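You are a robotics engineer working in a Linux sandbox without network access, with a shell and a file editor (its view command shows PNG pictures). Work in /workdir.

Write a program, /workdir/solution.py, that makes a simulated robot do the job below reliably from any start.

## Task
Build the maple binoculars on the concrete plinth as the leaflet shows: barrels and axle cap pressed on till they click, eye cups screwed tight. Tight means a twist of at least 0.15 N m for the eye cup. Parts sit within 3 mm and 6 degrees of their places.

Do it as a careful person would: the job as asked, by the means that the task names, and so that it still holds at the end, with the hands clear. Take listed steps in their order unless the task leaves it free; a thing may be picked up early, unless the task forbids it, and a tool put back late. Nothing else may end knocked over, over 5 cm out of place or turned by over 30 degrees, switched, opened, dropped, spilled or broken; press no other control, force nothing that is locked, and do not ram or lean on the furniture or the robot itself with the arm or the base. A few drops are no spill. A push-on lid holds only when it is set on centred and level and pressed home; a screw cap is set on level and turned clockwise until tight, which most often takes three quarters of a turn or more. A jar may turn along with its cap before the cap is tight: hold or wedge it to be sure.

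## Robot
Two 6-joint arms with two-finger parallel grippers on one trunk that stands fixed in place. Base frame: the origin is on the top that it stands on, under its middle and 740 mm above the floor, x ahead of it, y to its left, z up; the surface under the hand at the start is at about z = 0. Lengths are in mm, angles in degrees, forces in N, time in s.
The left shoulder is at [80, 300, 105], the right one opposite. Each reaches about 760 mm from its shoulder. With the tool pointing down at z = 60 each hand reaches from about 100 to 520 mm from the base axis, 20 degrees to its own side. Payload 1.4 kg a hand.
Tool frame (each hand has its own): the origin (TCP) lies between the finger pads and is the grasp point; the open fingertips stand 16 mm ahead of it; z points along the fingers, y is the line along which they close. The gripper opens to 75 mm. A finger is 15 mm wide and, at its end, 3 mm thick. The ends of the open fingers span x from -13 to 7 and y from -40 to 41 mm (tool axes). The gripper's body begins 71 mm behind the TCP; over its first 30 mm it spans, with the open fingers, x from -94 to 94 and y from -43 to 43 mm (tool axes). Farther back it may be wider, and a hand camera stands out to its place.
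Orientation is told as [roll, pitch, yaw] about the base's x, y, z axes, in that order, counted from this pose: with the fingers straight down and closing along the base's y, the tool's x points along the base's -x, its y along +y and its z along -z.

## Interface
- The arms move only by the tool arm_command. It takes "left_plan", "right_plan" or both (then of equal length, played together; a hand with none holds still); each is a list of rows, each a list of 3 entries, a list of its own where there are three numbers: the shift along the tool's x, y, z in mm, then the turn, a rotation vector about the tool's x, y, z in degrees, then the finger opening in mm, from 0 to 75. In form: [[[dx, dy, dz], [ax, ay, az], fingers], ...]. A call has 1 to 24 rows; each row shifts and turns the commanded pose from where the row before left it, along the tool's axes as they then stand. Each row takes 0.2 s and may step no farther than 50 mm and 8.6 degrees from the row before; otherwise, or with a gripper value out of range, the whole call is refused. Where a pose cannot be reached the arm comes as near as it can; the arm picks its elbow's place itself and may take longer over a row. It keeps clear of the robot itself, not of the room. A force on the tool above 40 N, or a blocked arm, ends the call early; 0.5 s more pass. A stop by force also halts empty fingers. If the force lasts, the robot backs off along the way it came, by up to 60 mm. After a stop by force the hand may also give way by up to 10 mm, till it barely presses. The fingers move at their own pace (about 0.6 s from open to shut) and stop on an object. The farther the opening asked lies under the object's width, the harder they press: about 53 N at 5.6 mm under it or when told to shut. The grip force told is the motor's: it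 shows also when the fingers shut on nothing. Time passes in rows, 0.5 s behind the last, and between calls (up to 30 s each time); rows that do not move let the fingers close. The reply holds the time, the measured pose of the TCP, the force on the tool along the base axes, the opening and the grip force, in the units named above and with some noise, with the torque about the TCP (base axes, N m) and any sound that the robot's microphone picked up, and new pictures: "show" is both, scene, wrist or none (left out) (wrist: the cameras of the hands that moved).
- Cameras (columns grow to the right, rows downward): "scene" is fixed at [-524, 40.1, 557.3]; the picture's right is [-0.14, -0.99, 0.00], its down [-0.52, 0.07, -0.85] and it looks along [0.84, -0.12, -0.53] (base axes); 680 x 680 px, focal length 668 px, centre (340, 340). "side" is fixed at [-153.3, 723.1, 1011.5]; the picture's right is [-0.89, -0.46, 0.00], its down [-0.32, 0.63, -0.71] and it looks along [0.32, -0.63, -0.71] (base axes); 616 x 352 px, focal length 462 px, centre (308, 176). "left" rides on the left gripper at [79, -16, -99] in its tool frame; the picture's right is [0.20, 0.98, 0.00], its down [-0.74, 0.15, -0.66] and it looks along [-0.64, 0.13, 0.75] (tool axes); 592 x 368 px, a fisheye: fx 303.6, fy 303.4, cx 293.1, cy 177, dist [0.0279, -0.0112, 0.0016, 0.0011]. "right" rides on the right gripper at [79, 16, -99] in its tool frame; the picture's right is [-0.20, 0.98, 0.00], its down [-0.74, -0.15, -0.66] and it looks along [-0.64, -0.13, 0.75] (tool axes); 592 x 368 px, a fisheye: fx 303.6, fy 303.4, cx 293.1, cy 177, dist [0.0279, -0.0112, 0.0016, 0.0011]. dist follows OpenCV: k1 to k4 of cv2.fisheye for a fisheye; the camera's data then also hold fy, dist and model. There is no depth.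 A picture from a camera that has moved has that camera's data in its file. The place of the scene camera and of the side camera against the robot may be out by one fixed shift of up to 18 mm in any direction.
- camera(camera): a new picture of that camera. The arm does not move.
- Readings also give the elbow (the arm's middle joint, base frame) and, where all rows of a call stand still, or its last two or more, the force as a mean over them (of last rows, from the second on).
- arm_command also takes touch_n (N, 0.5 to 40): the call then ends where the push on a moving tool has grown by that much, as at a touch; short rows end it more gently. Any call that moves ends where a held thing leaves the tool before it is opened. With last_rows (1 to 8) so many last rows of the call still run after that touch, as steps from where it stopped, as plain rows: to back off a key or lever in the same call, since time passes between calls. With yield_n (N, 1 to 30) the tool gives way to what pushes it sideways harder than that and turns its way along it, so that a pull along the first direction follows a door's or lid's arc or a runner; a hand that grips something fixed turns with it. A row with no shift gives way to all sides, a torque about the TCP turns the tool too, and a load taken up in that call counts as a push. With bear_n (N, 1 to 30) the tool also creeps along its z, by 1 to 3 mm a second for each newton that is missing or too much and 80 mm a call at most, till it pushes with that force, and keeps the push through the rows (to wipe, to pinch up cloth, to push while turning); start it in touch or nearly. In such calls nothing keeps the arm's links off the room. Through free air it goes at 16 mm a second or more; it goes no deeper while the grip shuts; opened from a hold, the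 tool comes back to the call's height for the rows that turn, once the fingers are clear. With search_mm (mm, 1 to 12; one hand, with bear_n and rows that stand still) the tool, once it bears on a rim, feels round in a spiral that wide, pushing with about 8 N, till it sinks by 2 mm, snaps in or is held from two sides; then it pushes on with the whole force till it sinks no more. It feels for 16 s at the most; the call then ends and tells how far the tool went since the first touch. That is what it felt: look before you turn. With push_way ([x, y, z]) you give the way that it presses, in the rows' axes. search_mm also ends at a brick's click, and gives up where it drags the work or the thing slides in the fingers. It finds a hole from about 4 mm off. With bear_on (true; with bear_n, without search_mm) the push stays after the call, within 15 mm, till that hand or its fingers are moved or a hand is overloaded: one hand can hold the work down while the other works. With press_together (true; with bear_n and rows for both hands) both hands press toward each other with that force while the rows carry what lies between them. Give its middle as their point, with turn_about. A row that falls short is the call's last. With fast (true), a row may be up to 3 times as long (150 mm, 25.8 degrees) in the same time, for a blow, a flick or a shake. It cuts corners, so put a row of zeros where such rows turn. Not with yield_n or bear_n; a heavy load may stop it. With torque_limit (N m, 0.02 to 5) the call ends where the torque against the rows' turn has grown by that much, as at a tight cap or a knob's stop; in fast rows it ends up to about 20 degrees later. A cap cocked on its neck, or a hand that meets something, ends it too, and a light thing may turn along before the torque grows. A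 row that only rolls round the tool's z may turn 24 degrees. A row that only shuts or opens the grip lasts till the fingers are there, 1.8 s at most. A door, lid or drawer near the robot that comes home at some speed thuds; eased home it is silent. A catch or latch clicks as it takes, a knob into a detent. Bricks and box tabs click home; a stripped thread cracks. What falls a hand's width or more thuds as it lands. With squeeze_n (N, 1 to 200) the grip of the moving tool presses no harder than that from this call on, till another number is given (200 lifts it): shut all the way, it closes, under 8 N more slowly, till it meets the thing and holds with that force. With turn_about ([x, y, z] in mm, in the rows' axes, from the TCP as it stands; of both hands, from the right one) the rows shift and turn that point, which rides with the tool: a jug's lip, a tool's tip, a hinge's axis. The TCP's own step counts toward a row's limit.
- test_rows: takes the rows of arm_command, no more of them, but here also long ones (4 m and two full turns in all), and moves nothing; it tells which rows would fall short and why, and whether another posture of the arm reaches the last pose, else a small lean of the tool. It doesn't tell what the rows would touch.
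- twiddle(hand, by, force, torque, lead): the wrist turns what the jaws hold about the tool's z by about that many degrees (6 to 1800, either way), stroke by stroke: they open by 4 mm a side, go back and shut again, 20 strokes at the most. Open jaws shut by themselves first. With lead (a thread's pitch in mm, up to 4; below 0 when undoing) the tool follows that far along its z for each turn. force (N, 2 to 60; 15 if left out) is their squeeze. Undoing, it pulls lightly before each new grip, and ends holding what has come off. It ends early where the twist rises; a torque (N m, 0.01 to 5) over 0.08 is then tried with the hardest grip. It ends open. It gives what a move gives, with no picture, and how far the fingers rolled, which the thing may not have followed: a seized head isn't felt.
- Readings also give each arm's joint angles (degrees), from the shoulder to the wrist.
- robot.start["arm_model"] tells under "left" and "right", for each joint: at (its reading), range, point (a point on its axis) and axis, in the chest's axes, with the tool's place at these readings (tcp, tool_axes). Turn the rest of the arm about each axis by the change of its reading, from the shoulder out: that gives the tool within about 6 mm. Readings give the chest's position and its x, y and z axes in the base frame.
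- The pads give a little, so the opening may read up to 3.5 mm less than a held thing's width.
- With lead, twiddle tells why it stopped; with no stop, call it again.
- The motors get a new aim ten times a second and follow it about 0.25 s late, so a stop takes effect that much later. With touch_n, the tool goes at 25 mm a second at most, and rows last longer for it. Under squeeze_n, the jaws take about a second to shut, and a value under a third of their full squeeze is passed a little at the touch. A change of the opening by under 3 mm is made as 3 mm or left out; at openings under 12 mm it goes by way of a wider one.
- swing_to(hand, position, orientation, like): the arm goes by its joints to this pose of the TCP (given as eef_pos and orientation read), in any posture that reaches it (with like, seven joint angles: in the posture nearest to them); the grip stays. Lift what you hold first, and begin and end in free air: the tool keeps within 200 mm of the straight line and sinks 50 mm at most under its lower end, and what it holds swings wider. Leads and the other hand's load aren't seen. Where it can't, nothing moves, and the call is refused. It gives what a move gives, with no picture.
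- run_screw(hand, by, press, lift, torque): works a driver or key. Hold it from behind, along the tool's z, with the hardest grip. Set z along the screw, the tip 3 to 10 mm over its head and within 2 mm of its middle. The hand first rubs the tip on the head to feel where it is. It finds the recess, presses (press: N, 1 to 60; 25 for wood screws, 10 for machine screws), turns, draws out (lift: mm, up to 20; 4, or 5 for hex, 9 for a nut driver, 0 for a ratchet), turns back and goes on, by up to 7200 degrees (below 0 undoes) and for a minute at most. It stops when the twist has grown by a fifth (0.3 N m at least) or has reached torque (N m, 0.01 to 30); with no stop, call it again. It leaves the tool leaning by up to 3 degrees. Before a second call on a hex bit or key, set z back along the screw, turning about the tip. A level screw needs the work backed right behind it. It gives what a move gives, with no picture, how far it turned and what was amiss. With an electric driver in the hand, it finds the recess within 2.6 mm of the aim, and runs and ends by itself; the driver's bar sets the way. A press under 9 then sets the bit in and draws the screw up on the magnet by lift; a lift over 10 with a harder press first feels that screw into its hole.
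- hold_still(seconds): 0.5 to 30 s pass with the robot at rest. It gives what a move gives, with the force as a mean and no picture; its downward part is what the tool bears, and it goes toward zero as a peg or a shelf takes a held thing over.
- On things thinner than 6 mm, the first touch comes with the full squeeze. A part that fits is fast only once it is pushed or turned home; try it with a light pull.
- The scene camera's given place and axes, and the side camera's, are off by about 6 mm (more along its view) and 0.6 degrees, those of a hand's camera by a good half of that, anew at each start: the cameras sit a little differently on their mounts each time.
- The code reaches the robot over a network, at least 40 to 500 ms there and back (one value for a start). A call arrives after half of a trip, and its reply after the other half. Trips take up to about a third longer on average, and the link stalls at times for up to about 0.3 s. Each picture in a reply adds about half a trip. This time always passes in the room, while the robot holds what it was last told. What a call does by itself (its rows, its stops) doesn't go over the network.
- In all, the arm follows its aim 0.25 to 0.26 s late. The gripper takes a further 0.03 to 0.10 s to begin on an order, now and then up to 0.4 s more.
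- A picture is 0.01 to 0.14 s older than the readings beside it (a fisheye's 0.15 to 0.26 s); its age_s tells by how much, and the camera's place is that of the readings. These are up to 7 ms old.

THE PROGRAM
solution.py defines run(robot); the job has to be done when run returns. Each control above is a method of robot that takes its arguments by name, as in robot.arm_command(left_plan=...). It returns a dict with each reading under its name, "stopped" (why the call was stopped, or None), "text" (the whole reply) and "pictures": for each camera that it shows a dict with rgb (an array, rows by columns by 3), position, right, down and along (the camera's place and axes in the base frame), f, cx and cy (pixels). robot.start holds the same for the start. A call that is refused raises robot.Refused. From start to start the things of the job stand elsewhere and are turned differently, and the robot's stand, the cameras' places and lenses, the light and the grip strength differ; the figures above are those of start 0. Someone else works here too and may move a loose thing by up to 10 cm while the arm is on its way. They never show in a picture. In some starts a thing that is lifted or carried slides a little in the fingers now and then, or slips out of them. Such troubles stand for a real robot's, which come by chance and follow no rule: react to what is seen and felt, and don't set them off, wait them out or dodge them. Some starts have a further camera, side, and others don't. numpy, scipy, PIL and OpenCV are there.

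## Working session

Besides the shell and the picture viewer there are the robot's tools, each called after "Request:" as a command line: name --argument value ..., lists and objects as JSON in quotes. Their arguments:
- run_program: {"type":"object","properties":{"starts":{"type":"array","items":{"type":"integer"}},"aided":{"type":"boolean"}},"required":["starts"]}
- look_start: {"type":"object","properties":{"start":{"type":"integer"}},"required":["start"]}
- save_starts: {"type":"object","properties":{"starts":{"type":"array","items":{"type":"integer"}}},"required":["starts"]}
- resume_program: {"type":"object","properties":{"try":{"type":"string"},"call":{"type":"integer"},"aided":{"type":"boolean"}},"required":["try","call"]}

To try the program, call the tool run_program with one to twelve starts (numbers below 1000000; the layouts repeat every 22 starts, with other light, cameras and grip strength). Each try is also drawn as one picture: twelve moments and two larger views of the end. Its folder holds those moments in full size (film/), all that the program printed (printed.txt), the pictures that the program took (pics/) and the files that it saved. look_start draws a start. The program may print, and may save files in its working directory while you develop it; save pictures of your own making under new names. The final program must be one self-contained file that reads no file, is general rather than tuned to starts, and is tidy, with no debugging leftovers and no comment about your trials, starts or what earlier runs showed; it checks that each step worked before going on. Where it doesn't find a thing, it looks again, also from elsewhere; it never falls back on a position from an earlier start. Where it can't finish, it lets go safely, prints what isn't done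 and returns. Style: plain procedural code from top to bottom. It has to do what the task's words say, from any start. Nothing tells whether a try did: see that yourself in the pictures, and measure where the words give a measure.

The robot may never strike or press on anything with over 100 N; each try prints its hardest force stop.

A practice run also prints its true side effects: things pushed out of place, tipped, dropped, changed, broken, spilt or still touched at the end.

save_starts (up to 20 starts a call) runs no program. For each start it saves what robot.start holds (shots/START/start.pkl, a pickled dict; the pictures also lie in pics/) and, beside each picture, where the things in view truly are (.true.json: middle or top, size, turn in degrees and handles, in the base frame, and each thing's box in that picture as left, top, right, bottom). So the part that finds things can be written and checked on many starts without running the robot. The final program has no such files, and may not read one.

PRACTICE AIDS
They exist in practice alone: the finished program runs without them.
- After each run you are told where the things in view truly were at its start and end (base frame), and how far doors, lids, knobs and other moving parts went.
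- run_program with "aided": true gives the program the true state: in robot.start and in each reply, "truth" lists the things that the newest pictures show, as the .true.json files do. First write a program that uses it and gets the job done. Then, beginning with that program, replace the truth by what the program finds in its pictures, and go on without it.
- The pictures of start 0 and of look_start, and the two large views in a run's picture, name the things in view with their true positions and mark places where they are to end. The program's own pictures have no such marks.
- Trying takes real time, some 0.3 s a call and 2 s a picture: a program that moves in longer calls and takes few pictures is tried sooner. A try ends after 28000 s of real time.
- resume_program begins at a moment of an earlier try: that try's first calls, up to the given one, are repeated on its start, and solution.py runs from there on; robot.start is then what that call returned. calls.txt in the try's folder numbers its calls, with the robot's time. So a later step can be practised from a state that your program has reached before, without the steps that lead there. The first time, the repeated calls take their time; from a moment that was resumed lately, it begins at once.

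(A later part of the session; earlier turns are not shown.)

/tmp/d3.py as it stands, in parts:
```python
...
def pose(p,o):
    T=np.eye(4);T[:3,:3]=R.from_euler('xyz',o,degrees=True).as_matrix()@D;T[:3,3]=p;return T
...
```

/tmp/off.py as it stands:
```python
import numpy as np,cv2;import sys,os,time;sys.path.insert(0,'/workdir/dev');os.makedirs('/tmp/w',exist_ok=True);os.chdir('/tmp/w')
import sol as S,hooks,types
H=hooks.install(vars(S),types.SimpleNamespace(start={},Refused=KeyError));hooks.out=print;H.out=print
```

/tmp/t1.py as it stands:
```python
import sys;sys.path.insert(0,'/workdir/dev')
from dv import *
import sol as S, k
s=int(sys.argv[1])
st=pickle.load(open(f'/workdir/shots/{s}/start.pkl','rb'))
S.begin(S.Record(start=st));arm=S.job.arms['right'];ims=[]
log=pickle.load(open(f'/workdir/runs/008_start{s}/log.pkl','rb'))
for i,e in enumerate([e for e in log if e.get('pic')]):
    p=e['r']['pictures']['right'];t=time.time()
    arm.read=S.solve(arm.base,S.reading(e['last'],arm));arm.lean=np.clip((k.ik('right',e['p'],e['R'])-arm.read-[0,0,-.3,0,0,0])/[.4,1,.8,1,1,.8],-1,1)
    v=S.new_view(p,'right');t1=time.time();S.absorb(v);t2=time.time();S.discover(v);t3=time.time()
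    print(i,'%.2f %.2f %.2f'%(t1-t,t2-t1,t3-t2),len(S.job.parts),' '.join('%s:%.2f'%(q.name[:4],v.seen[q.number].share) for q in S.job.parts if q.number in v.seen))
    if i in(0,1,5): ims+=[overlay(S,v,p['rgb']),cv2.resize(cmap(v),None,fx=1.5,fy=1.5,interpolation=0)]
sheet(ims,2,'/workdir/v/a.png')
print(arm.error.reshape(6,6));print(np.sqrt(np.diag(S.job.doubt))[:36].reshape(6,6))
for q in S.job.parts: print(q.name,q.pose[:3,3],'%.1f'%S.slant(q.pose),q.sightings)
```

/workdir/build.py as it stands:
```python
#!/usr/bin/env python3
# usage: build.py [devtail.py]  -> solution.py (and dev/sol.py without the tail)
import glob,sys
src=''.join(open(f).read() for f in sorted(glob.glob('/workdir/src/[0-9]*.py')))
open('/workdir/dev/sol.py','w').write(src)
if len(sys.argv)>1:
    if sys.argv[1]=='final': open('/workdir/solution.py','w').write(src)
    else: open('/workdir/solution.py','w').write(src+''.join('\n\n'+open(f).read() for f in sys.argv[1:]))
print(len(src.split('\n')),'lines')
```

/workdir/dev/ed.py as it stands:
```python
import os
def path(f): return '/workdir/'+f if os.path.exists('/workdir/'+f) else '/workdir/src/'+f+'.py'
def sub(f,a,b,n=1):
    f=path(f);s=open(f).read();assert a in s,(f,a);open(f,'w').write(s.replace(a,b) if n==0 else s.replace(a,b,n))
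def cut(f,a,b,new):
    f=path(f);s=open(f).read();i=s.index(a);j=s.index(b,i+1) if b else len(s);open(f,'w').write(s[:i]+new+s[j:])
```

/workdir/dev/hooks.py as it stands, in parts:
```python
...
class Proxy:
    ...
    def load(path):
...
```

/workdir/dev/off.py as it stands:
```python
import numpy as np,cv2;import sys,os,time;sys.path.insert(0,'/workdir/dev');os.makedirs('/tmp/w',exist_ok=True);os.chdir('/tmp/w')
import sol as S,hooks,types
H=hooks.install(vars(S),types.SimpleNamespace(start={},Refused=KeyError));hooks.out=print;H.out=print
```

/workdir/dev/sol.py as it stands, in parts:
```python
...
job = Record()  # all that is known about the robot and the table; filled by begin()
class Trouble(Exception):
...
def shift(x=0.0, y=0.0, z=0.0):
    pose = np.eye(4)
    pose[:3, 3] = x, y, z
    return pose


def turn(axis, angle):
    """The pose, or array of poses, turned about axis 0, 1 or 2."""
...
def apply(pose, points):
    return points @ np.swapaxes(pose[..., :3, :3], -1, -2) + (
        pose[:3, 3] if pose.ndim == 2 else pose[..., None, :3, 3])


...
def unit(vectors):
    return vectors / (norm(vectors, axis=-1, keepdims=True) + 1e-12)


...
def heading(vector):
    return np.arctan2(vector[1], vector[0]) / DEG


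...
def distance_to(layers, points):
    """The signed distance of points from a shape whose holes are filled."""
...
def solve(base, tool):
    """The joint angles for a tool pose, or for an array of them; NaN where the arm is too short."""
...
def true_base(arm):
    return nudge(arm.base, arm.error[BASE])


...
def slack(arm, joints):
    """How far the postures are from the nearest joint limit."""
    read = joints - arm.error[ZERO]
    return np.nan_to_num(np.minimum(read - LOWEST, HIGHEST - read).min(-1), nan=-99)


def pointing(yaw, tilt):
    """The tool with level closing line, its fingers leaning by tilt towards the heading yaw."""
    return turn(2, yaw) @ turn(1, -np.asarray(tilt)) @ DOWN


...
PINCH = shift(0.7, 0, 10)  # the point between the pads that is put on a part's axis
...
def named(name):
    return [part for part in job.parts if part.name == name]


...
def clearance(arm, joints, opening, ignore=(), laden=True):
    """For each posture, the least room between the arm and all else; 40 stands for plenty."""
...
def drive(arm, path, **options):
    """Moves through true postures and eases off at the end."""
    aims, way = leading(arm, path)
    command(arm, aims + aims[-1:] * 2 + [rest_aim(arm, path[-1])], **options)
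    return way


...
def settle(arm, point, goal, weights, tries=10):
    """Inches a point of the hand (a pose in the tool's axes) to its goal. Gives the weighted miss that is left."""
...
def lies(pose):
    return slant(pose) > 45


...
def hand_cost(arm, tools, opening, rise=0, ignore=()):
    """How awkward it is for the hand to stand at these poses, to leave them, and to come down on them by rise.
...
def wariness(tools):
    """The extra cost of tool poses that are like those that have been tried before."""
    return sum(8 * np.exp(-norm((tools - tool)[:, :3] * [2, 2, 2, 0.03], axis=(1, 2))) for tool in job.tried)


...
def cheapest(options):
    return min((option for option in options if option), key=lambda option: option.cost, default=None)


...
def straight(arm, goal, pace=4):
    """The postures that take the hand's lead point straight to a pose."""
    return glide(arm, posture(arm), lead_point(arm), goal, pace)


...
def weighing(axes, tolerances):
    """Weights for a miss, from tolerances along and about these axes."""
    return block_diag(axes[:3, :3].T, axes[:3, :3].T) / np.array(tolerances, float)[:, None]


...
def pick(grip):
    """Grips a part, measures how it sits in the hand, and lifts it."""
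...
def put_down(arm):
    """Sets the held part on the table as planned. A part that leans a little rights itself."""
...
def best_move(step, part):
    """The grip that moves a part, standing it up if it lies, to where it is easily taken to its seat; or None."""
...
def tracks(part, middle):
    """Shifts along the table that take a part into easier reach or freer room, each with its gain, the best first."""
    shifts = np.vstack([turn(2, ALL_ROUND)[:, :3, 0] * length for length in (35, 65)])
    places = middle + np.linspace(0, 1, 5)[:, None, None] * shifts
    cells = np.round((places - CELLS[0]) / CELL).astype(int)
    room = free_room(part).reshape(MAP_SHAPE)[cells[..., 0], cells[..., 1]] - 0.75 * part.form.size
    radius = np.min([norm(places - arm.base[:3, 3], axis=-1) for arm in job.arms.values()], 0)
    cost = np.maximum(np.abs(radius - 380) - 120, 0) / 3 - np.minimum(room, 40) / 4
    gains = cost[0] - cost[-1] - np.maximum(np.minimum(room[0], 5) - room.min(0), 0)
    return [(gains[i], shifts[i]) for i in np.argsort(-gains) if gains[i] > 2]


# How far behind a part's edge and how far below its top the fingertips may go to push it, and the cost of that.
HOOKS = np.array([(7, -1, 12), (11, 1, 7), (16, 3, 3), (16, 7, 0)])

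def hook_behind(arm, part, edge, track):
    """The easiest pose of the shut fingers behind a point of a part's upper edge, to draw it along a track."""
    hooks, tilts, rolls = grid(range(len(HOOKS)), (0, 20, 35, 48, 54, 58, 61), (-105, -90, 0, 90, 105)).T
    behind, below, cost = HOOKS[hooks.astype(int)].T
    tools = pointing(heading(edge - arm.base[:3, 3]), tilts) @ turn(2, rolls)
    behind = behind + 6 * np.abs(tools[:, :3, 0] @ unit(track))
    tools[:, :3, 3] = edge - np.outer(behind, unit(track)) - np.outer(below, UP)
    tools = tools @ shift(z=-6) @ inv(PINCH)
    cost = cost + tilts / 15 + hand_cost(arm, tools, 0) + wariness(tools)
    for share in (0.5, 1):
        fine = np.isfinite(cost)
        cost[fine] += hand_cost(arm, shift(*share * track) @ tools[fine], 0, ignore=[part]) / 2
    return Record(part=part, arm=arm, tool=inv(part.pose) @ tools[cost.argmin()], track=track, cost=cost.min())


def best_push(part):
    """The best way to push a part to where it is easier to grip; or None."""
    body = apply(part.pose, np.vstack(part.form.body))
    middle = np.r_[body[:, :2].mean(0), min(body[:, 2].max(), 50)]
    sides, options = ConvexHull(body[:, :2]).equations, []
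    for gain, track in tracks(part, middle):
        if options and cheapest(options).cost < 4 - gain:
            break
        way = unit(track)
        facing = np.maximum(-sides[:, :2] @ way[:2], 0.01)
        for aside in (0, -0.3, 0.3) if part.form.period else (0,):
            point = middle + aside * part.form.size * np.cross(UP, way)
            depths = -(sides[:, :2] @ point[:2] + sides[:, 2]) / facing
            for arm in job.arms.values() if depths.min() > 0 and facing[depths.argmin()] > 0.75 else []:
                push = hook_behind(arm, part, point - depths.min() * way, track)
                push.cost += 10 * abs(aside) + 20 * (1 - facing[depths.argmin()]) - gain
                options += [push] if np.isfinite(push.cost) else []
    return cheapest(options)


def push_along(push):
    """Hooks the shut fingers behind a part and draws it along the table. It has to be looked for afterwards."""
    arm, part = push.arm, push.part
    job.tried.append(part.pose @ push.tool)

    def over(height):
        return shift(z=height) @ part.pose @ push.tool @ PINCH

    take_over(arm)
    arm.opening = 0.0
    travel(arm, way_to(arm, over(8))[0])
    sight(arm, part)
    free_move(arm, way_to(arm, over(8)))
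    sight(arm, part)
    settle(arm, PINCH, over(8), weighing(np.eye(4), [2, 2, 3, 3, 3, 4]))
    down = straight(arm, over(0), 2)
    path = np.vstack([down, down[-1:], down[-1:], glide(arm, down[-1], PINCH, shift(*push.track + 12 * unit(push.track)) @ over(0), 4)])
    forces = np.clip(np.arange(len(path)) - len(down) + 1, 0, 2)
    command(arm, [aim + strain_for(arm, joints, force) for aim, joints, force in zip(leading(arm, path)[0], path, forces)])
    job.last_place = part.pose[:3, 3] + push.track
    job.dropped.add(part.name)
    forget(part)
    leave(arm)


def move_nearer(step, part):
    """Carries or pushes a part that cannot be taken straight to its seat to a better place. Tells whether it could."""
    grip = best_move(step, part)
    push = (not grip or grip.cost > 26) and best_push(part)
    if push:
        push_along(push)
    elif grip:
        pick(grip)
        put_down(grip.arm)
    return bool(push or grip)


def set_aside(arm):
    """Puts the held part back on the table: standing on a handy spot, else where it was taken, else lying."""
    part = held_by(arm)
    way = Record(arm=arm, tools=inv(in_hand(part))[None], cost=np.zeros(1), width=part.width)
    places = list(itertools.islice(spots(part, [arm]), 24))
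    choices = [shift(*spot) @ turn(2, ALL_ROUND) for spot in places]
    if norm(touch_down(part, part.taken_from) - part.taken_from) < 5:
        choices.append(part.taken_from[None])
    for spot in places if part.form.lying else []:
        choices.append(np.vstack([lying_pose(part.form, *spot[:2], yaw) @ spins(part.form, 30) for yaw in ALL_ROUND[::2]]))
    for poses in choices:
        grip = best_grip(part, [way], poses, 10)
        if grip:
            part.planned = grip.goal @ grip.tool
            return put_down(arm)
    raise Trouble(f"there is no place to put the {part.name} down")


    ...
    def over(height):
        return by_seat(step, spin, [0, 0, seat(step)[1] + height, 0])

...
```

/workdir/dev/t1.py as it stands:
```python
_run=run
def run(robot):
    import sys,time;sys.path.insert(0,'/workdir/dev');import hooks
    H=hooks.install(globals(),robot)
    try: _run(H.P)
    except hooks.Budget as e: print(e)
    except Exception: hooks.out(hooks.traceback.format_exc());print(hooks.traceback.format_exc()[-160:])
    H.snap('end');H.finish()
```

```bash
cd /workdir; ls runs/037_start24/st runs/037_start26/st | tr '\n' ' '; cat > /tmp/p1.py <<'EOF'
exec(open('/tmp/off.py').read())
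np.set_printoptions(precision=1,suppress=True,linewidth=200)
for snap,name,far in (('037_start24/st/0116_push','short eyepiece',0),('037_start24/st/0059_push','lens',0),('037_start26/st/0038_push','lens',0),('037_start26/st/0149_push','yoke',0)):
    H.load(snap);job=S.job;arm=job.arms['right'];part=max(S.named(name),key=lambda p:S.norm((p.pose-arm.base)[:2,3]))
    print(snap,part.pose[:3,3],'base',S.true_base(arm)[:3,3],'zero',arm.error[S.ZERO],'r',S.norm((part.pose-S.true_base(arm))[:2,3]))
    print(' wall dist',(job.walls[:,2]-job.walls[:,:2]@part.pose[:2,3]).min(),[(p.name,(p.pose-part.pose)[:2,3].round()) for p in job.parts if 0<S.norm((p.pose-part.pose)[:2,3])<190])
    body=S.apply(part.pose,np.vstack(part.form.body));mid=np.r_[body[:,:2].mean(0),body[:,2].max()]
    print(' tracks',[(round(g),t[:2].round()) for g,t in S.tracks(part,mid)[:6]])
    out=S.unit((part.pose-arm.base)[:3,3]*[1,1,0]);edge=mid+out*((body-mid)@out).max()
    for behind,below,c in S.HOOKS[:3]:
      for tilt in (48,54,58,61,64):
        row=[]
        for roll in (-105,-90,90,105):
            T=S.pointing(S.heading(out),tilt)@S.turn(2,roll);T[:3,3]=edge+out*behind-below*S.UP;T=T@S.shift(z=-16)
            q=S.solve(S.true_base(arm),T);q3=S.solve(S.true_base(arm),S.shift(z=3)@T)
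            row.append('%4.0f/%4.1f/%4.1f'%(S.slack(arm,q),*[S.clearance(arm,q3[None],0,ig,False)[0] if S.slack(arm,q3)>-50 else -9 for ig in ((),[part])]))
        print('  ',behind,tilt,'   '.join(row))
EOF
python3 /tmp/p1.py
```

```text
runs/037_start24/st: 0059_move_nearer.pkl 0059_push_along.pkl 0073_move_nearer.pkl 0073_pick.pkl 0091_move_nearer.pkl 0091_pick.pkl 0116_move_nearer.pkl 0116_push_along.pkl 0132_move_nearer.pkl 0132_push_along.pkl 0154_end.pkl 0154_move_nearer.pkl  runs/037_start26/st: 0038_move_nearer.pkl 0038_push_along.pkl 0052_move_nearer.pkl 0052_push_along.pkl 0065_move_nearer.pkl 0065_push_along.pkl 0080_move_nearer.pkl 0080_pick.pkl 0102_move_nearer.pkl 0102_pick.pkl 0131_move_nearer.pkl 0131_push_along.pkl 0149_move_nearer.pkl 0149_push_along.pkl 0164_move_nearer.pkl 0164_push_along.pkl 0176_end.pkl 037_start24/st/0116_push [ 769.7 -319.2   -0. ] base [  62.7 -301.5    0.2] zero [-0.4  0.3  0.3 -2.9 -3.  -2.1] r 707.2650007857989
 wall dist 227.98065741581127 [('prism housing', array([-151.,   -8.])), ('eye cup', array([-156.,   93.])), ('lens', array([ -99., -126.]))]
 tracks [(22, array([-65.,   0.])), (21, array([-63.,  17.])), (21, array([-63., -17.])), (19, array([-56.,  32.])), (18, array([-56., -33.])), (15, array([-46.,  46.]))]
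   7 48  -99/-9.0/-9.0    -99/-9.0/-9.0    -99/-9.0/-9.0    -99/-9.0/-9.0
   7 54   18/ 2.0/16.6     10/ 3.2/13.9     10/-3.1/-3.1     13/-14.2/-14.2
   7 58   18/ 1.7/ 9.4     21/ 2.8/ 7.8     21/-13.3/-13.3     13/-23.8/-23.8
   7 61   18/ 1.2/ 5.5     26/ 2.5/ 4.9     26/-20.5/-20.5     13/-29.8/-29.8
   7 64   17/ 0.0/ 0.0     31/ 2.2/ 2.5     28/-26.7/-26.7     13/-33.0/-33.0
   11 48  -99/-9.0/-9.0    -99/-9.0/-9.0    -99/-9.0/-9.0    -99/-9.0/-9.0
   11 54   14/ 1.7/16.0      5/ 3.0/16.9      6/-2.2/-2.2     13/-13.2/-13.2
   11 58   18/ 1.0/ 8.9     18/ 2.3/11.4     18/-12.3/-12.3     13/-22.5/-22.5
   11 61   18/ 0.5/ 3.5     24/ 1.7/ 8.6     24/-19.2/-19.2     13/-28.0/-28.0
   11 64   17/-2.0/-2.0     28/ 1.2/ 6.0     28/-25.1/-25.1     13/-31.1/-31.1
   16 48  -99/-9.0/-9.0    -99/-9.0/-9.0    -99/-9.0/-9.0    -99/-9.0/-9.0
   16 54    9/ 2.0/14.0     -4/ 3.3/20.0     -3/-0.2/-0.2      9/-11.0/-11.0
   16 58   18/ 0.9/ 6.9     13/ 2.2/16.2     13/-10.7/-10.7     13/-21.1/-21.1
   16 61   18/ 0.1/ 1.5     20/ 1.3/13.2     20/-18.9/-18.9     13/-28.5/-28.5
   16 64   17/-4.0/-4.0     25/ 0.5/10.7     25/-26.3/-26.3     12/-33.5/-33.5
037_start24/st/0059_push [ 712.9 -509.3   -0. ] base [  61.6 -302.3    0.7] zero [-0.4  0.3 -0.5 -2.9 -2.9 -2.1] r 683.3944549619082
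 wall dist 174.49514433537558 [('lens hood', array([-94.,  16.]))]
 tracks [(13, array([-32.,  56.])), (12, array([-46.,  46.])), (11, array([-17.,  63.])), (9, array([-56., -33.])), (8, array([-63., -17.])), (8, array([-25.,  25.]))]
   7 48   15/ 2.2/ 7.4      5/ 3.7/ 9.8      5/ 3.7/ 7.5     14/ 0.5/ 0.5
   7 54   18/-2.8/-2.8     24/-0.1/-0.1     24/-2.7/-2.7     13/-9.8/-9.8
   7 58   18/-9.5/-9.5     32/-6.6/-6.6     28/-9.6/-9.6     13/-16.4/-16.4
   7 61   18/-14.5/-14.5     33/-11.2/-11.2     28/-14.7/-14.7     13/-20.7/-20.7
   7 64   17/-19.1/-19.1     32/-15.4/-15.4     28/-19.9/-19.9     13/-23.1/-23.1
   11 48   12/ 2.2/ 7.3     -2/ 4.0/10.0     -1/ 4.0/ 7.3     12/ 0.3/ 0.3
   11 54   18/-2.7/-2.7     21/ 0.2/ 0.2     22/-3.0/-3.0     13/-9.6/-9.6
   11 58   18/-9.2/-9.2     29/-6.0/-6.0     28/-9.7/-9.7     13/-15.6/-15.6
   11 61   18/-13.8/-13.8     33/-10.3/-10.3     28/-14.6/-14.6     13/-18.8/-18.8
   11 64   17/-17.6/-17.6     32/-13.8/-13.8     28/-19.2/-19.2     13/-22.2/-22.2
   16 48    6/ 3.0/ 8.4    -99/-9.0/-9.0    -99/-9.0/-9.0      6/ 1.3/ 1.3
   16 54   18/-1.4/-1.4     18/ 1.7/ 1.7     18/-1.8/-1.8     13/-8.0/-8.0
   16 58   18/-7.3/-7.3     26/-4.0/-4.0     26/-8.1/-8.1     13/-12.9/-12.9
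   16 61   18/-11.2/-11.2     31/-7.7/-7.7     28/-12.5/-12.5     13/-16.5/-16.5
   16 64   17/-14.4/-14.4     32/-11.2/-11.2     28/-15.9/-15.9     13/-19.8/-19.8
037_start26/st/0038_push [ 760.8 -282.5   -0. ] base [  55.5 -298.8    0.1] zero [-0.4  0.1  0.8 -0.9  0.8 -0.6] r 705.5246544086664
 wall dist 208.33495474965582 [('lens hood', array([-176.,  -62.]))]
 tracks [(22, array([-65.,   0.])), (21, array([-63., -17.])), (21, array([-63.,  17.])), (19, array([-56., -33.])), (16, array([-56.,  32.])), (15, array([-46., -46.]))]
   7 48  -99/-9.0/-9.0    -99/-9.0/-9.0    -99/-9.0/-9.0    -99/-9.0/-9.0
   7 54   11/-3.2/-3.2     -0/-5.4/-5.4     -1/ 3.2/ 6.7     10/ 1.6/18.8
   7 58   16/-5.9/-5.9     14/-7.7/-7.7     14/ 2.8/ 5.4     15/ 1.3/12.0
   7 61   16/-7.8/-7.8     21/-9.5/-9.5     21/ 2.5/ 4.5     15/ 0.9/ 6.7
   7 64   16/-9.7/-9.7     26/-11.2/-11.2     26/ 2.2/ 3.5     14/ 0.3/ 1.2
   11 48  -99/-9.0/-9.0    -99/-9.0/-9.0    -99/-9.0/-9.0    -99/-9.0/-9.0
   11 54    6/-3.8/-3.8    -99/-9.0/-9.0    -99/-9.0/-9.0      6/ 1.2/17.2
   11 58   16/-6.1/-6.1     11/-7.2/-7.2     10/ 2.3/ 3.6     15/ 0.5/10.0
   11 61   16/-7.7/-7.7     18/-8.8/-8.8     18/ 1.7/ 2.3     15/-0.4/ 4.7
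   11 64   16/-9.0/-9.0     23/-10.2/-10.2     23/ 1.1/ 1.1     14/-1.4/-0.8
   16 48  -99/-9.0/-9.0    -99/-9.0/-9.0    -99/-9.0/-9.0    -99/-9.0/-9.0
   16 54   -2/-3.0/-3.0    -99/-9.0/-9.0    -99/-9.0/-9.0     -2/ 1.2/15.2
   16 58   13/-4.9/-4.9      5/-5.2/-5.2      4/ 2.2/ 2.6     13/ 0.1/ 8.0
   16 61   16/-6.0/-6.0     14/-6.4/-6.4     13/ 0.8/ 0.8     15/-0.7/ 2.7
   16 64   15/-6.7/-6.7     19/-7.4/-7.4     19/-0.8/-0.8     14/-2.8/-2.8
037_start26/st/0149_push [ 742.3 -505.2   -0.1] base [  58.9 -295.9   -0.2] zero [-0.4  0.1  0.6 -0.9  0.9 -0.6] r 714.7210859690312
 wall dist 154.49956425100697 [('short eyepiece', array([-160.,   78.]))]
 tracks [(22, array([-63.,  17.])), (21, array([-56.,  32.])), (21, array([-65.,   0.])), (19, array([-46.,  46.])), (18, array([-63., -17.])), (15, array([-32.,  56.]))]
   7 48  -99/-9.0/-9.0    -99/-9.0/-9.0    -99/-9.0/-9.0    -99/-9.0/-9.0
   7 54  -99/-9.0/-9.0    -99/-9.0/-9.0    -99/-9.0/-9.0    -99/-9.0/-9.0
   7 58  -99/-9.0/-9.0    -99/-9.0/-9.0    -99/-9.0/-9.0    -99/-9.0/-9.0
   7 61  -99/-9.0/-9.0    -99/-9.0/-9.0    -99/-9.0/-9.0    -99/-9.0/-9.0
   7 64   -5/-3.7/-2.8    -99/-9.0/-9.0    -99/-9.0/-9.0     -6/-6.2/-2.8
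   11 48  -99/-9.0/-9.0    -99/-9.0/-9.0    -99/-9.0/-9.0    -99/-9.0/-9.0
   11 54  -99/-9.0/-9.0    -99/-9.0/-9.0    -99/-9.0/-9.0    -99/-9.0/-9.0
   11 58  -99/-9.0/-9.0    -99/-9.0/-9.0    -99/-9.0/-9.0    -99/-9.0/-9.0
   11 61  -99/-9.0/-9.0    -99/-9.0/-9.0    -99/-9.0/-9.0    -99/-9.0/-9.0
   11 64  -99/-9.0/-9.0    -99/-9.0/-9.0    -99/-9.0/-9.0    -99/-9.0/-9.0
   16 48  -99/-9.0/-9.0    -99/-9.0/-9.0    -99/-9.0/-9.0    -99/-9.0/-9.0
   16 54  -99/-9.0/-9.0    -99/-9.0/-9.0    -99/-9.0/-9.0    -99/-9.0/-9.0
   16 58  -99/-9.0/-9.0    -99/-9.0/-9.0    -99/-9.0/-9.0    -99/-9.0/-9.0
   16 61  -99/-9.0/-9.0    -99/-9.0/-9.0    -99/-9.0/-9.0    -99/-9.0/-9.0
   16 64  -99/-9.0/-9.0    -99/-9.0/-9.0    -99/-9.0/-9.0    -99/-9.0/-9.0
```

```bash
cd /workdir; cat > /tmp/e2.py <<'EOF'
import sys;sys.path.insert(0,'/workdir/dev')
from ed import *
sub('8_build','cost = np.maximum(np.abs(radius - 380) - 120, 0) / 3 - np.minimum(room, 40) / 4','cost = np.maximum(np.abs(radius - 380) - 120, 0) / 2 - np.minimum(room, 40) / 4')
sub('8_build','''    cost = cost + tilts / 15 + hand_cost(arm, tools, 0) + wariness(tools)
    for share in (0.5, 1):
        fine = np.isfinite(cost)
        cost[fine] += hand_cost(arm, shift(*share * track) @ tools[fine], 0, ignore=[part]) / 2
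''','''    apart = distance_to(part.form.layers, apply(inv(part.pose) @ tools, arm.balls[:, :3])) - arm.balls[:, 3]
    cost = np.where(apart.min(1) > 0, cost + 25 + tilts / 15 + wariness(tools), np.inf)
    for share in (0, 0.5, 1):
        fine = np.isfinite(cost)
        cost[fine] += hand_cost(arm, shift(*share * track) @ tools[fine], 0, ignore=[part]) * 0.7
''')
sub('8_build','if options and cheapest(options).cost < 4 - gain:','if options and cheapest(options).cost < 30 - gain:')
sub('8_build','''    settle(arm, PINCH, over(8), weighing(np.eye(4), [2, 2, 3, 3, 3, 4]))
''','''    drive(arm, straight(arm, over(8)))
    settle(arm, PINCH, over(8), weighing(np.eye(4), [2, 2, 3, 3, 3, 4]), 3)
''')
cut('8_build','def move_nearer(step, part):','def set_aside(arm):','''CRAMPED = 26  # a way to carry or push a part that costs more than this is likely to fail


def easing(step, part, ignore=None):
    """The best way to carry a part to a better place, else to push it, were a neighbour not there; or None."""
    parts = job.parts
    job.parts = [other for other in parts if other is not ignore]
    try:
        move = best_move(step, part)
        return move if move and move.cost < CRAMPED else cheapest([move, best_push(part)])
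    finally:
        job.parts = parts


def move_nearer(step, part):
    """Moves a part that cannot be taken straight to its seat, or first a part that is in its way. Tells whether it could."""
    move = easing(step, part)
    for other in sorted(job.parts, key=lambda other: norm((other.pose - part.pose)[:3, 3]))[1:4]:
        later = [later for later in job.steps if later.name == other.name and not later.part]
        if later and not other.built and (not move or move.part is part and move.cost > CRAMPED):
            freed = easing(step, part, other)
            if freed and (not move or freed.cost < move.cost - 8):
                move = best_move(later[0], other) or move
    if move and "track" in vars(move):
        push_along(move)
    elif move:
        pick(move)
        put_down(move.arm)
    return bool(move)


''')
EOF
python3 /tmp/e2.py; ./build.py; cat > /tmp/p2.py <<'EOF'
exec(open('/tmp/off.py').read())
np.set_printoptions(precision=1,suppress=True,linewidth=200)
S.push_along=lambda p:print('   => PUSH',p.part.name,H.push(p));S.pick=lambda g:print('   => PICK',g.part.name,g.cost,g.goal[:2,3]);S.put_down=lambda a:0
for snap,name,far in (('037_start24/st/0116_push','short eyepiece',0),('037_start24/st/0154_move','short eyepiece',0),('037_start24/st/0059_push','lens',0),('037_start26/st/0038_push','lens',0),('037_start26/st/0131_push','yoke',0),('037_start26/st/0149_push','yoke',0),('037_start34/st/0101_push','eye cup',0),('035_start27/st/0100_move','barrel',0)):
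    H.load(snap);job=S.job;job.tried=[];arm=job.arms['right'];part=max(S.named(name),key=lambda p:S.norm((p.pose-arm.base)[:2,3])+1000*S.lies(p.pose))
    print(snap,part.pose[:3,3]);t0=time.time()
    S.move_nearer(next(s for s in job.steps if s.name==name),part);print('   %.1fs'%(time.time()-t0))
    if name=='barrel': S.best_push(part)
EOF
python3 /tmp/p2.py 2>&1 | grep -v "move_nearer\|best_move -> None"
```

```text
2536 lines
037_start24/st/0116_push [ 769.7 -319.2   -0. ]
[116]  best_push -> right cost 30 tip [  9. -33.   7.] track [-17.  63.] q [  -0.   72.   37.   24.    1. -103.] tilt 48
[116]  best_push -> right cost 4 tip [28.  0. 11.] track [-65.   0.] q [-6. 74. 39. 10. -4. 88.] tilt 58
[116]  best_move -> cost 13.6 onward 5.1
   => PICK prism housing 13.574337936718374 [268. -72.]
   1.0s
037_start24/st/0154_move [ 769.4 -347.1    0. ]
[154]  best_push -> right cost 36 tip [ 9. 32.  7.] track [ -9. -34.] q [   4.   73.   36.   25.    4. -100.] tilt 48
[154]  best_push -> right cost 36 tip [ 9. 32.  7.] track [ -9. -34.] q [   4.   73.   36.   25.    4. -100.] tilt 48
[154]  best_push -> right cost 4 tip [28. -0. 11.] track [-65.   0.] q [  1.  75.  38.  11.   4. -87.] tilt 58
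[154]  best_move -> cost 10.7 onward 5.0
   => PICK prism housing 10.727734167587691 [ 300. -104.]
   1.1s
037_start24/st/0059_push [ 712.9 -509.3   -0. ]
[59]  best_push -> right cost 26 tip [ 18. -31.  14.] track [-32.  56.] q [-15.  73.  33.  27.   3. -87.] tilt 48
[59]  best_push -> right cost 2 tip [38. -0.  8.] track [-65.   0.] q [-12.  71.  43.  14.   4. -87.] tilt 54
[59]  best_move -> cost 10.3 onward 5.7
   => PICK lens hood 10.301641684751445 [ 340. -576.]
   0.9s
037_start26/st/0038_push [ 760.8 -282.5   -0. ]
[38]  best_push -> right cost 10 tip [ 37. -10.  12.] track [-63.  17.] q [-4. 75. 40.  6. -4. 87.] tilt 61
   => PUSH lens right cost 10 tip [ 37. -10.  12.] track [-63.  17.] q [-4. 75. 40.  6. -4. 87.] tilt 61
   0.1s
037_start26/st/0131_push [ 757.4 -478.1   -0.1]
[131]  best_push -> right cost 22 tip [27. 27.  4.] track [-46. -46.] q [ -7.  76.  40.   5.   5. -87.] tilt 61
   => PUSH yoke right cost 22 tip [27. 27.  4.] track [-46. -46.] q [ -7.  76.  40.   5.   5. -87.] tilt 61
   0.2s
037_start26/st/0149_push [ 742.3 -505.2   -0.1]
[149]  best_push -> right cost 15 tip [ 18. -32.   4.] track [-32.  56.] q [-24.  76.  39.   5.  -5.  87.] tilt 61
   => PUSH yoke right cost 15 tip [ 18. -32.   4.] track [-32.  56.] q [-24.  76.  39.   5.  -5.  87.] tilt 61
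   0.2s
037_start34/st/0101_push [ 741.2 -225.7   -0. ]
[101]  best_push -> right cost 34 tip [ 25. -25.  11.] track [-25.  25.] q [ -0.  63.  58.   5.  -5. 102.] tilt 54
[101]  best_push -> right cost 34 tip [ 25. -25.  11.] track [-25.  25.] q [ -0.  63.  58.   5.  -5. 102.] tilt 54
[101]  best_push -> right cost 34 tip [ 25. -25.  11.] track [-25.  25.] q [ -0.  63.  58.   5.  -5. 102.] tilt 54
[101]  best_push -> right cost 34 tip [ 25. -25.  11.] track [-25.  25.] q [ -0.  63.  58.   5.  -5. 102.] tilt 54
   => PUSH eye cup right cost 34 tip [ 25. -25.  11.] track [-25.  25.] q [ -0.  63.  58.   5.  -5. 102.] tilt 54
   0.7s
035_start27/st/0100_move [ 393.3 -250.2   30.9]
[100]  best_move -> cost 21.9 onward 2.6
   => PICK barrel 21.936325492121995 [ 348. -432.]
   0.4s
[100] best_push -> right cost 20 tip [-8. 29. 12.] track [ -0. -65.] q [  6.  16. 102.  63.  -0.  86.] tilt 0
```

```bash
cd /workdir; sed -i "s/^for snap,name,far in .*/for snap,name,far in (('037_start34\/st\/0101_push','eye cup',0),):/" /tmp/p1.py; python3 /tmp/p1.py
```

```text
037_start34/st/0101_push [ 741.2 -225.7   -0. ] base [  62.7 -303.5   -1.2] zero [-0.3 -0.  -0.1  0.  -1.7 -0.5] r 682.9987500676747
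 wall dist 172.06790410908025 [('lens', array([-154.,   11.]))]
 tracks [(27, array([-56., -33.])), (26, array([-63., -17.])), (25, array([-46., -46.])), (18, array([-33., -56.])), (17, array([-65.,   0.])), (13, array([-25., -25.]))]
   7 48   17/-21.3/-21.3     11/-21.0/-21.0     12/-6.3/-6.3     15/-4.1/-4.1
   7 54   16/-20.8/-20.8     28/-19.3/-19.3     28/-4.6/-4.6     15/-0.7/-0.7
   7 58   16/-20.9/-20.9     31/-20.9/-20.9     30/-4.1/-4.1     15/ 1.0/ 1.0
   7 61   16/-21.3/-21.3     31/-22.3/-22.3     29/-4.0/-4.0     14/ 0.9/ 2.0
   7 64   16/-22.2/-22.2     31/-23.9/-23.9     29/-4.1/-4.1     14/ 0.3/ 2.7
   11 48   17/-25.0/-25.0      7/-24.6/-24.6      8/-10.0/-10.0     15/-7.8/-7.8
   11 54   16/-24.5/-24.5     25/-23.0/-23.0     25/-8.3/-8.3     15/-4.3/-4.3
   11 58   16/-24.6/-24.6     31/-24.6/-24.6     30/-7.7/-7.7     15/-2.6/-2.6
   11 61   16/-24.9/-24.9     31/-25.0/-25.0     29/-7.6/-7.6     14/-1.7/-1.7
   11 64   16/-25.0/-25.0     31/-25.0/-25.0     29/-7.8/-7.8     14/-1.0/-1.0
   16 48   12/-25.0/-25.0     -1/-25.0/-25.0      1/-14.3/-14.3     13/-12.1/-12.1
   16 54   16/-25.0/-25.0     22/-25.0/-25.0     22/-12.6/-12.6     15/-8.7/-8.7
   16 58   16/-25.0/-25.0     30/-25.0/-25.0     30/-12.1/-12.1     14/-7.0/-7.0
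   16 61   16/-25.0/-25.0     31/-25.0/-25.0     29/-12.0/-12.0     14/-6.0/-6.0
   16 64   16/-25.0/-25.0     31/-25.0/-25.0     29/-12.1/-12.1     14/-5.3/-5.3
```

```bash
cd /workdir; cat > /tmp/p3.py <<'EOF'
exec(open('/tmp/off.py').read())
H.load('037_start34/st/0101_push');job=S.job
print(job.leaflet[1].pose[:2,3],S.heading(job.leaflet[1].pose[:,0]),S.apply(job.leaflet[1].pose,np.array([[0,-211,0],[0,211,0]])))
EOF
python3 /tmp/p3.py; ls runs/037_start34/ov | tr '\n' ' '; python3 -c "
import cv2,numpy as np,glob
f=sorted(glob.glob('/workdir/runs/037_start34/ov/*.jpg'));g=[x for x in f if 101<int(x[-8:-4])<124][:6]
im=[cv2.resize(cv2.imread(x),None,fx=.7,fy=.7) for x in g];cv2.imwrite('/tmp/a.png',np.vstack([np.hstack(im[i:i+2]) for i in (0,2,4)]))"
```

```text
[524. -64.] 46.0 [[ 675.78 -210.57    0.  ]
 [ 372.22   82.57    0.  ]]
0006.jpg 0006.pkl 0009.jpg 0009.pkl 0011.jpg 0011.pkl 0015.jpg 0015.pkl 0017.jpg 0017.pkl 0021.jpg 0021.pkl 0023.jpg 0023.pkl 0026.jpg 0026.pkl 0029.jpg 0029.pkl 0032.jpg 0032.pkl 0035.jpg 0035.pkl 0038.jpg 0038.pkl 0041.jpg 0041.pkl 0044.jpg 0044.pkl 0052.jpg 0052.pkl 0056.jpg 0056.pkl 0059.jpg 0059.pkl 0064.jpg 0064.pkl 0069.jpg 0069.pkl 0072.jpg 0072.pkl 0076.jpg 0076.pkl 0080.jpg 0080.pkl 0083.jpg 0083.pkl 0088.jpg 0088.pkl 0094.jpg 0094.pkl 0097.jpg 0097.pkl 0101.jpg 0101.pkl 0105.jpg 0105.pkl 0108.jpg 0108.pkl 0114.jpg 0114.pkl 0117.jpg 0117.pkl 0120.jpg 0120.pkl 0123.jpg 0123.pkl 0126.jpg 0126.pkl 0129.jpg 0129.pkl 0137.jpg 0137.pkl 
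```

View /tmp/a.png

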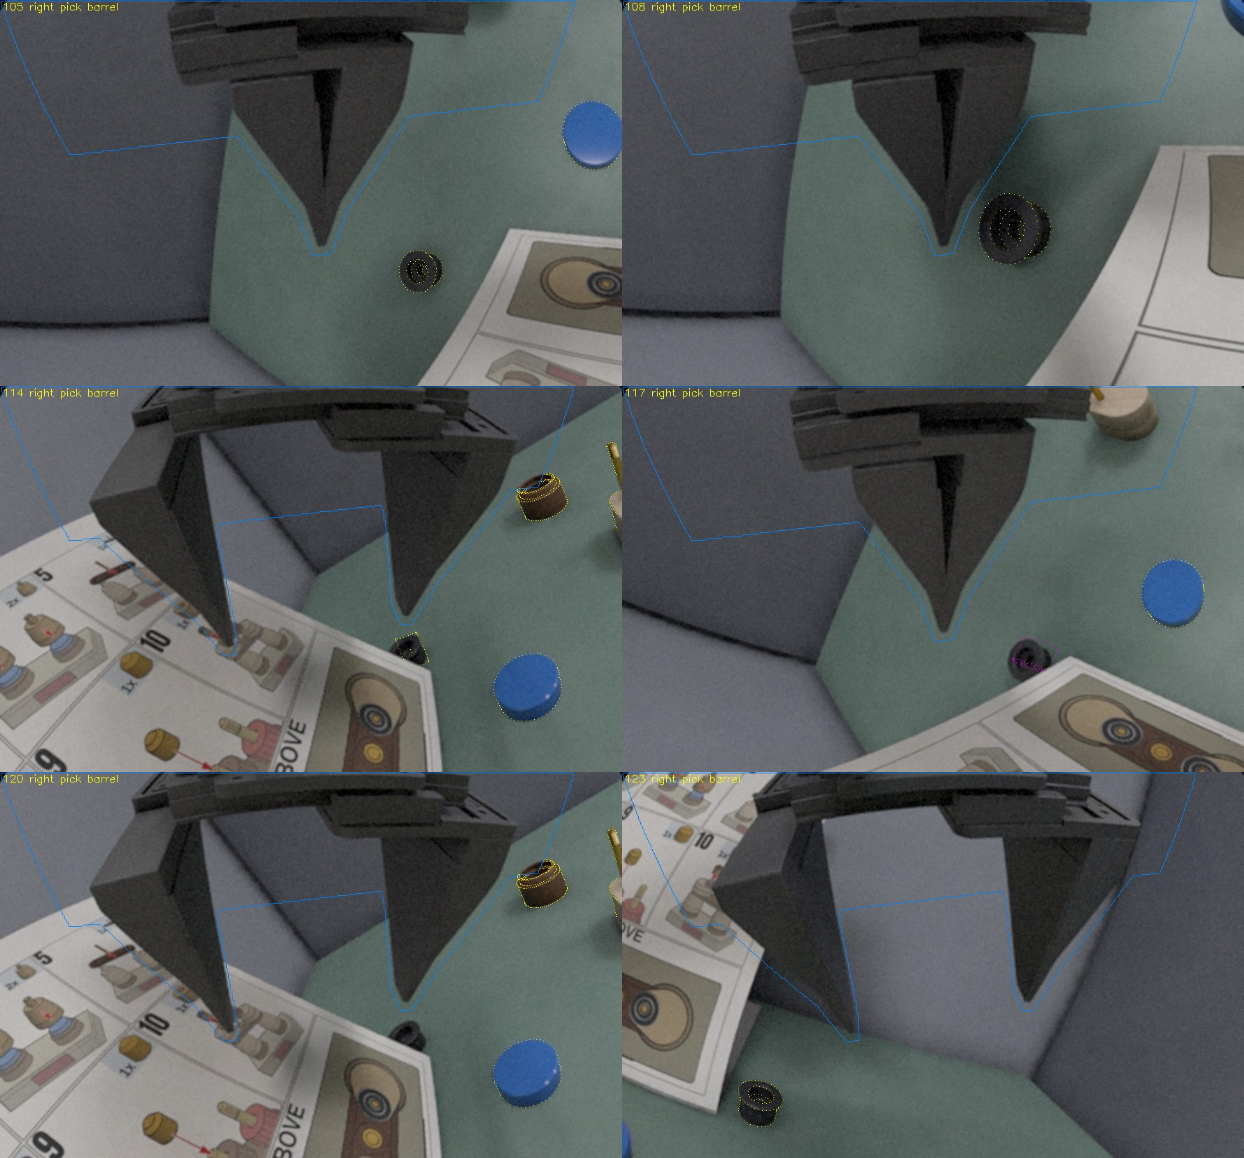

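```bash
cd /workdir; cat > /tmp/e3.py <<'EOF'
import sys;sys.path.insert(0,'/workdir/dev')
from ed import *
sub('8_build','if gains[i] > 2]','if gains[i] > 4]')
sub('8_build','ignore=[part]) * 0.7','ignore=[part]) / 2')
sub('8_build','[(7, -1, 12), (11, 1, 7), (16, 3, 3), (16, 7, 0)]','[(7, -1, 10), (11, 1, 6), (16, 3, 2), (16, 7, 0)]')
sub('8_build','cost + 25 + tilts / 15','cost + 27 + tilts / 15')
EOF
python3 /tmp/e3.py; ./build.py; python3 /tmp/p2.py 2>&1 | grep "=>\|st/"; ./build.py dev/t1.py
```

```text
2536 lines
037_start24/st/0116_push [ 769.7 -319.2   -0. ]
   => PICK prism housing 13.574337936718374 [268. -72.]
037_start24/st/0154_move [ 769.4 -347.1    0. ]
   => PICK prism housing 10.727734167587691 [ 300. -104.]
037_start24/st/0059_push [ 712.9 -509.3   -0. ]
   => PUSH lens right cost 24 tip [ 18. -31.  14.] track [-32.  56.] q [-15.  73.  33.  27.   3. -87.] tilt 48
037_start26/st/0038_push [ 760.8 -282.5   -0. ]
   => PUSH lens right cost 8 tip [ 37. -10.  12.] track [-63.  17.] q [-4. 75. 40.  6. -4. 87.] tilt 61
037_start26/st/0131_push [ 757.4 -478.1   -0.1]
   => PUSH yoke right cost 23 tip [27. 27.  4.] track [-46. -46.] q [ -7.  76.  40.   5.   5. -87.] tilt 61
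037_start26/st/0149_push [ 742.3 -505.2   -0.1]
   => PUSH yoke right cost 16 tip [ 18. -32.   4.] track [-32.  56.] q [-24.  76.  39.   5.  -5.  87.] tilt 61
037_start34/st/0101_push [ 741.2 -225.7   -0. ]
   => PUSH eye cup right cost 33 tip [ 30. -17.  11.] track [-30.  17.] q [  0.  63.  62.  -2.  -5. 102.] tilt 58
035_start27/st/0100_move [ 393.3 -250.2   30.9]
   => PICK barrel 21.936325492121995 [ 348. -432.]
2536 lines
```

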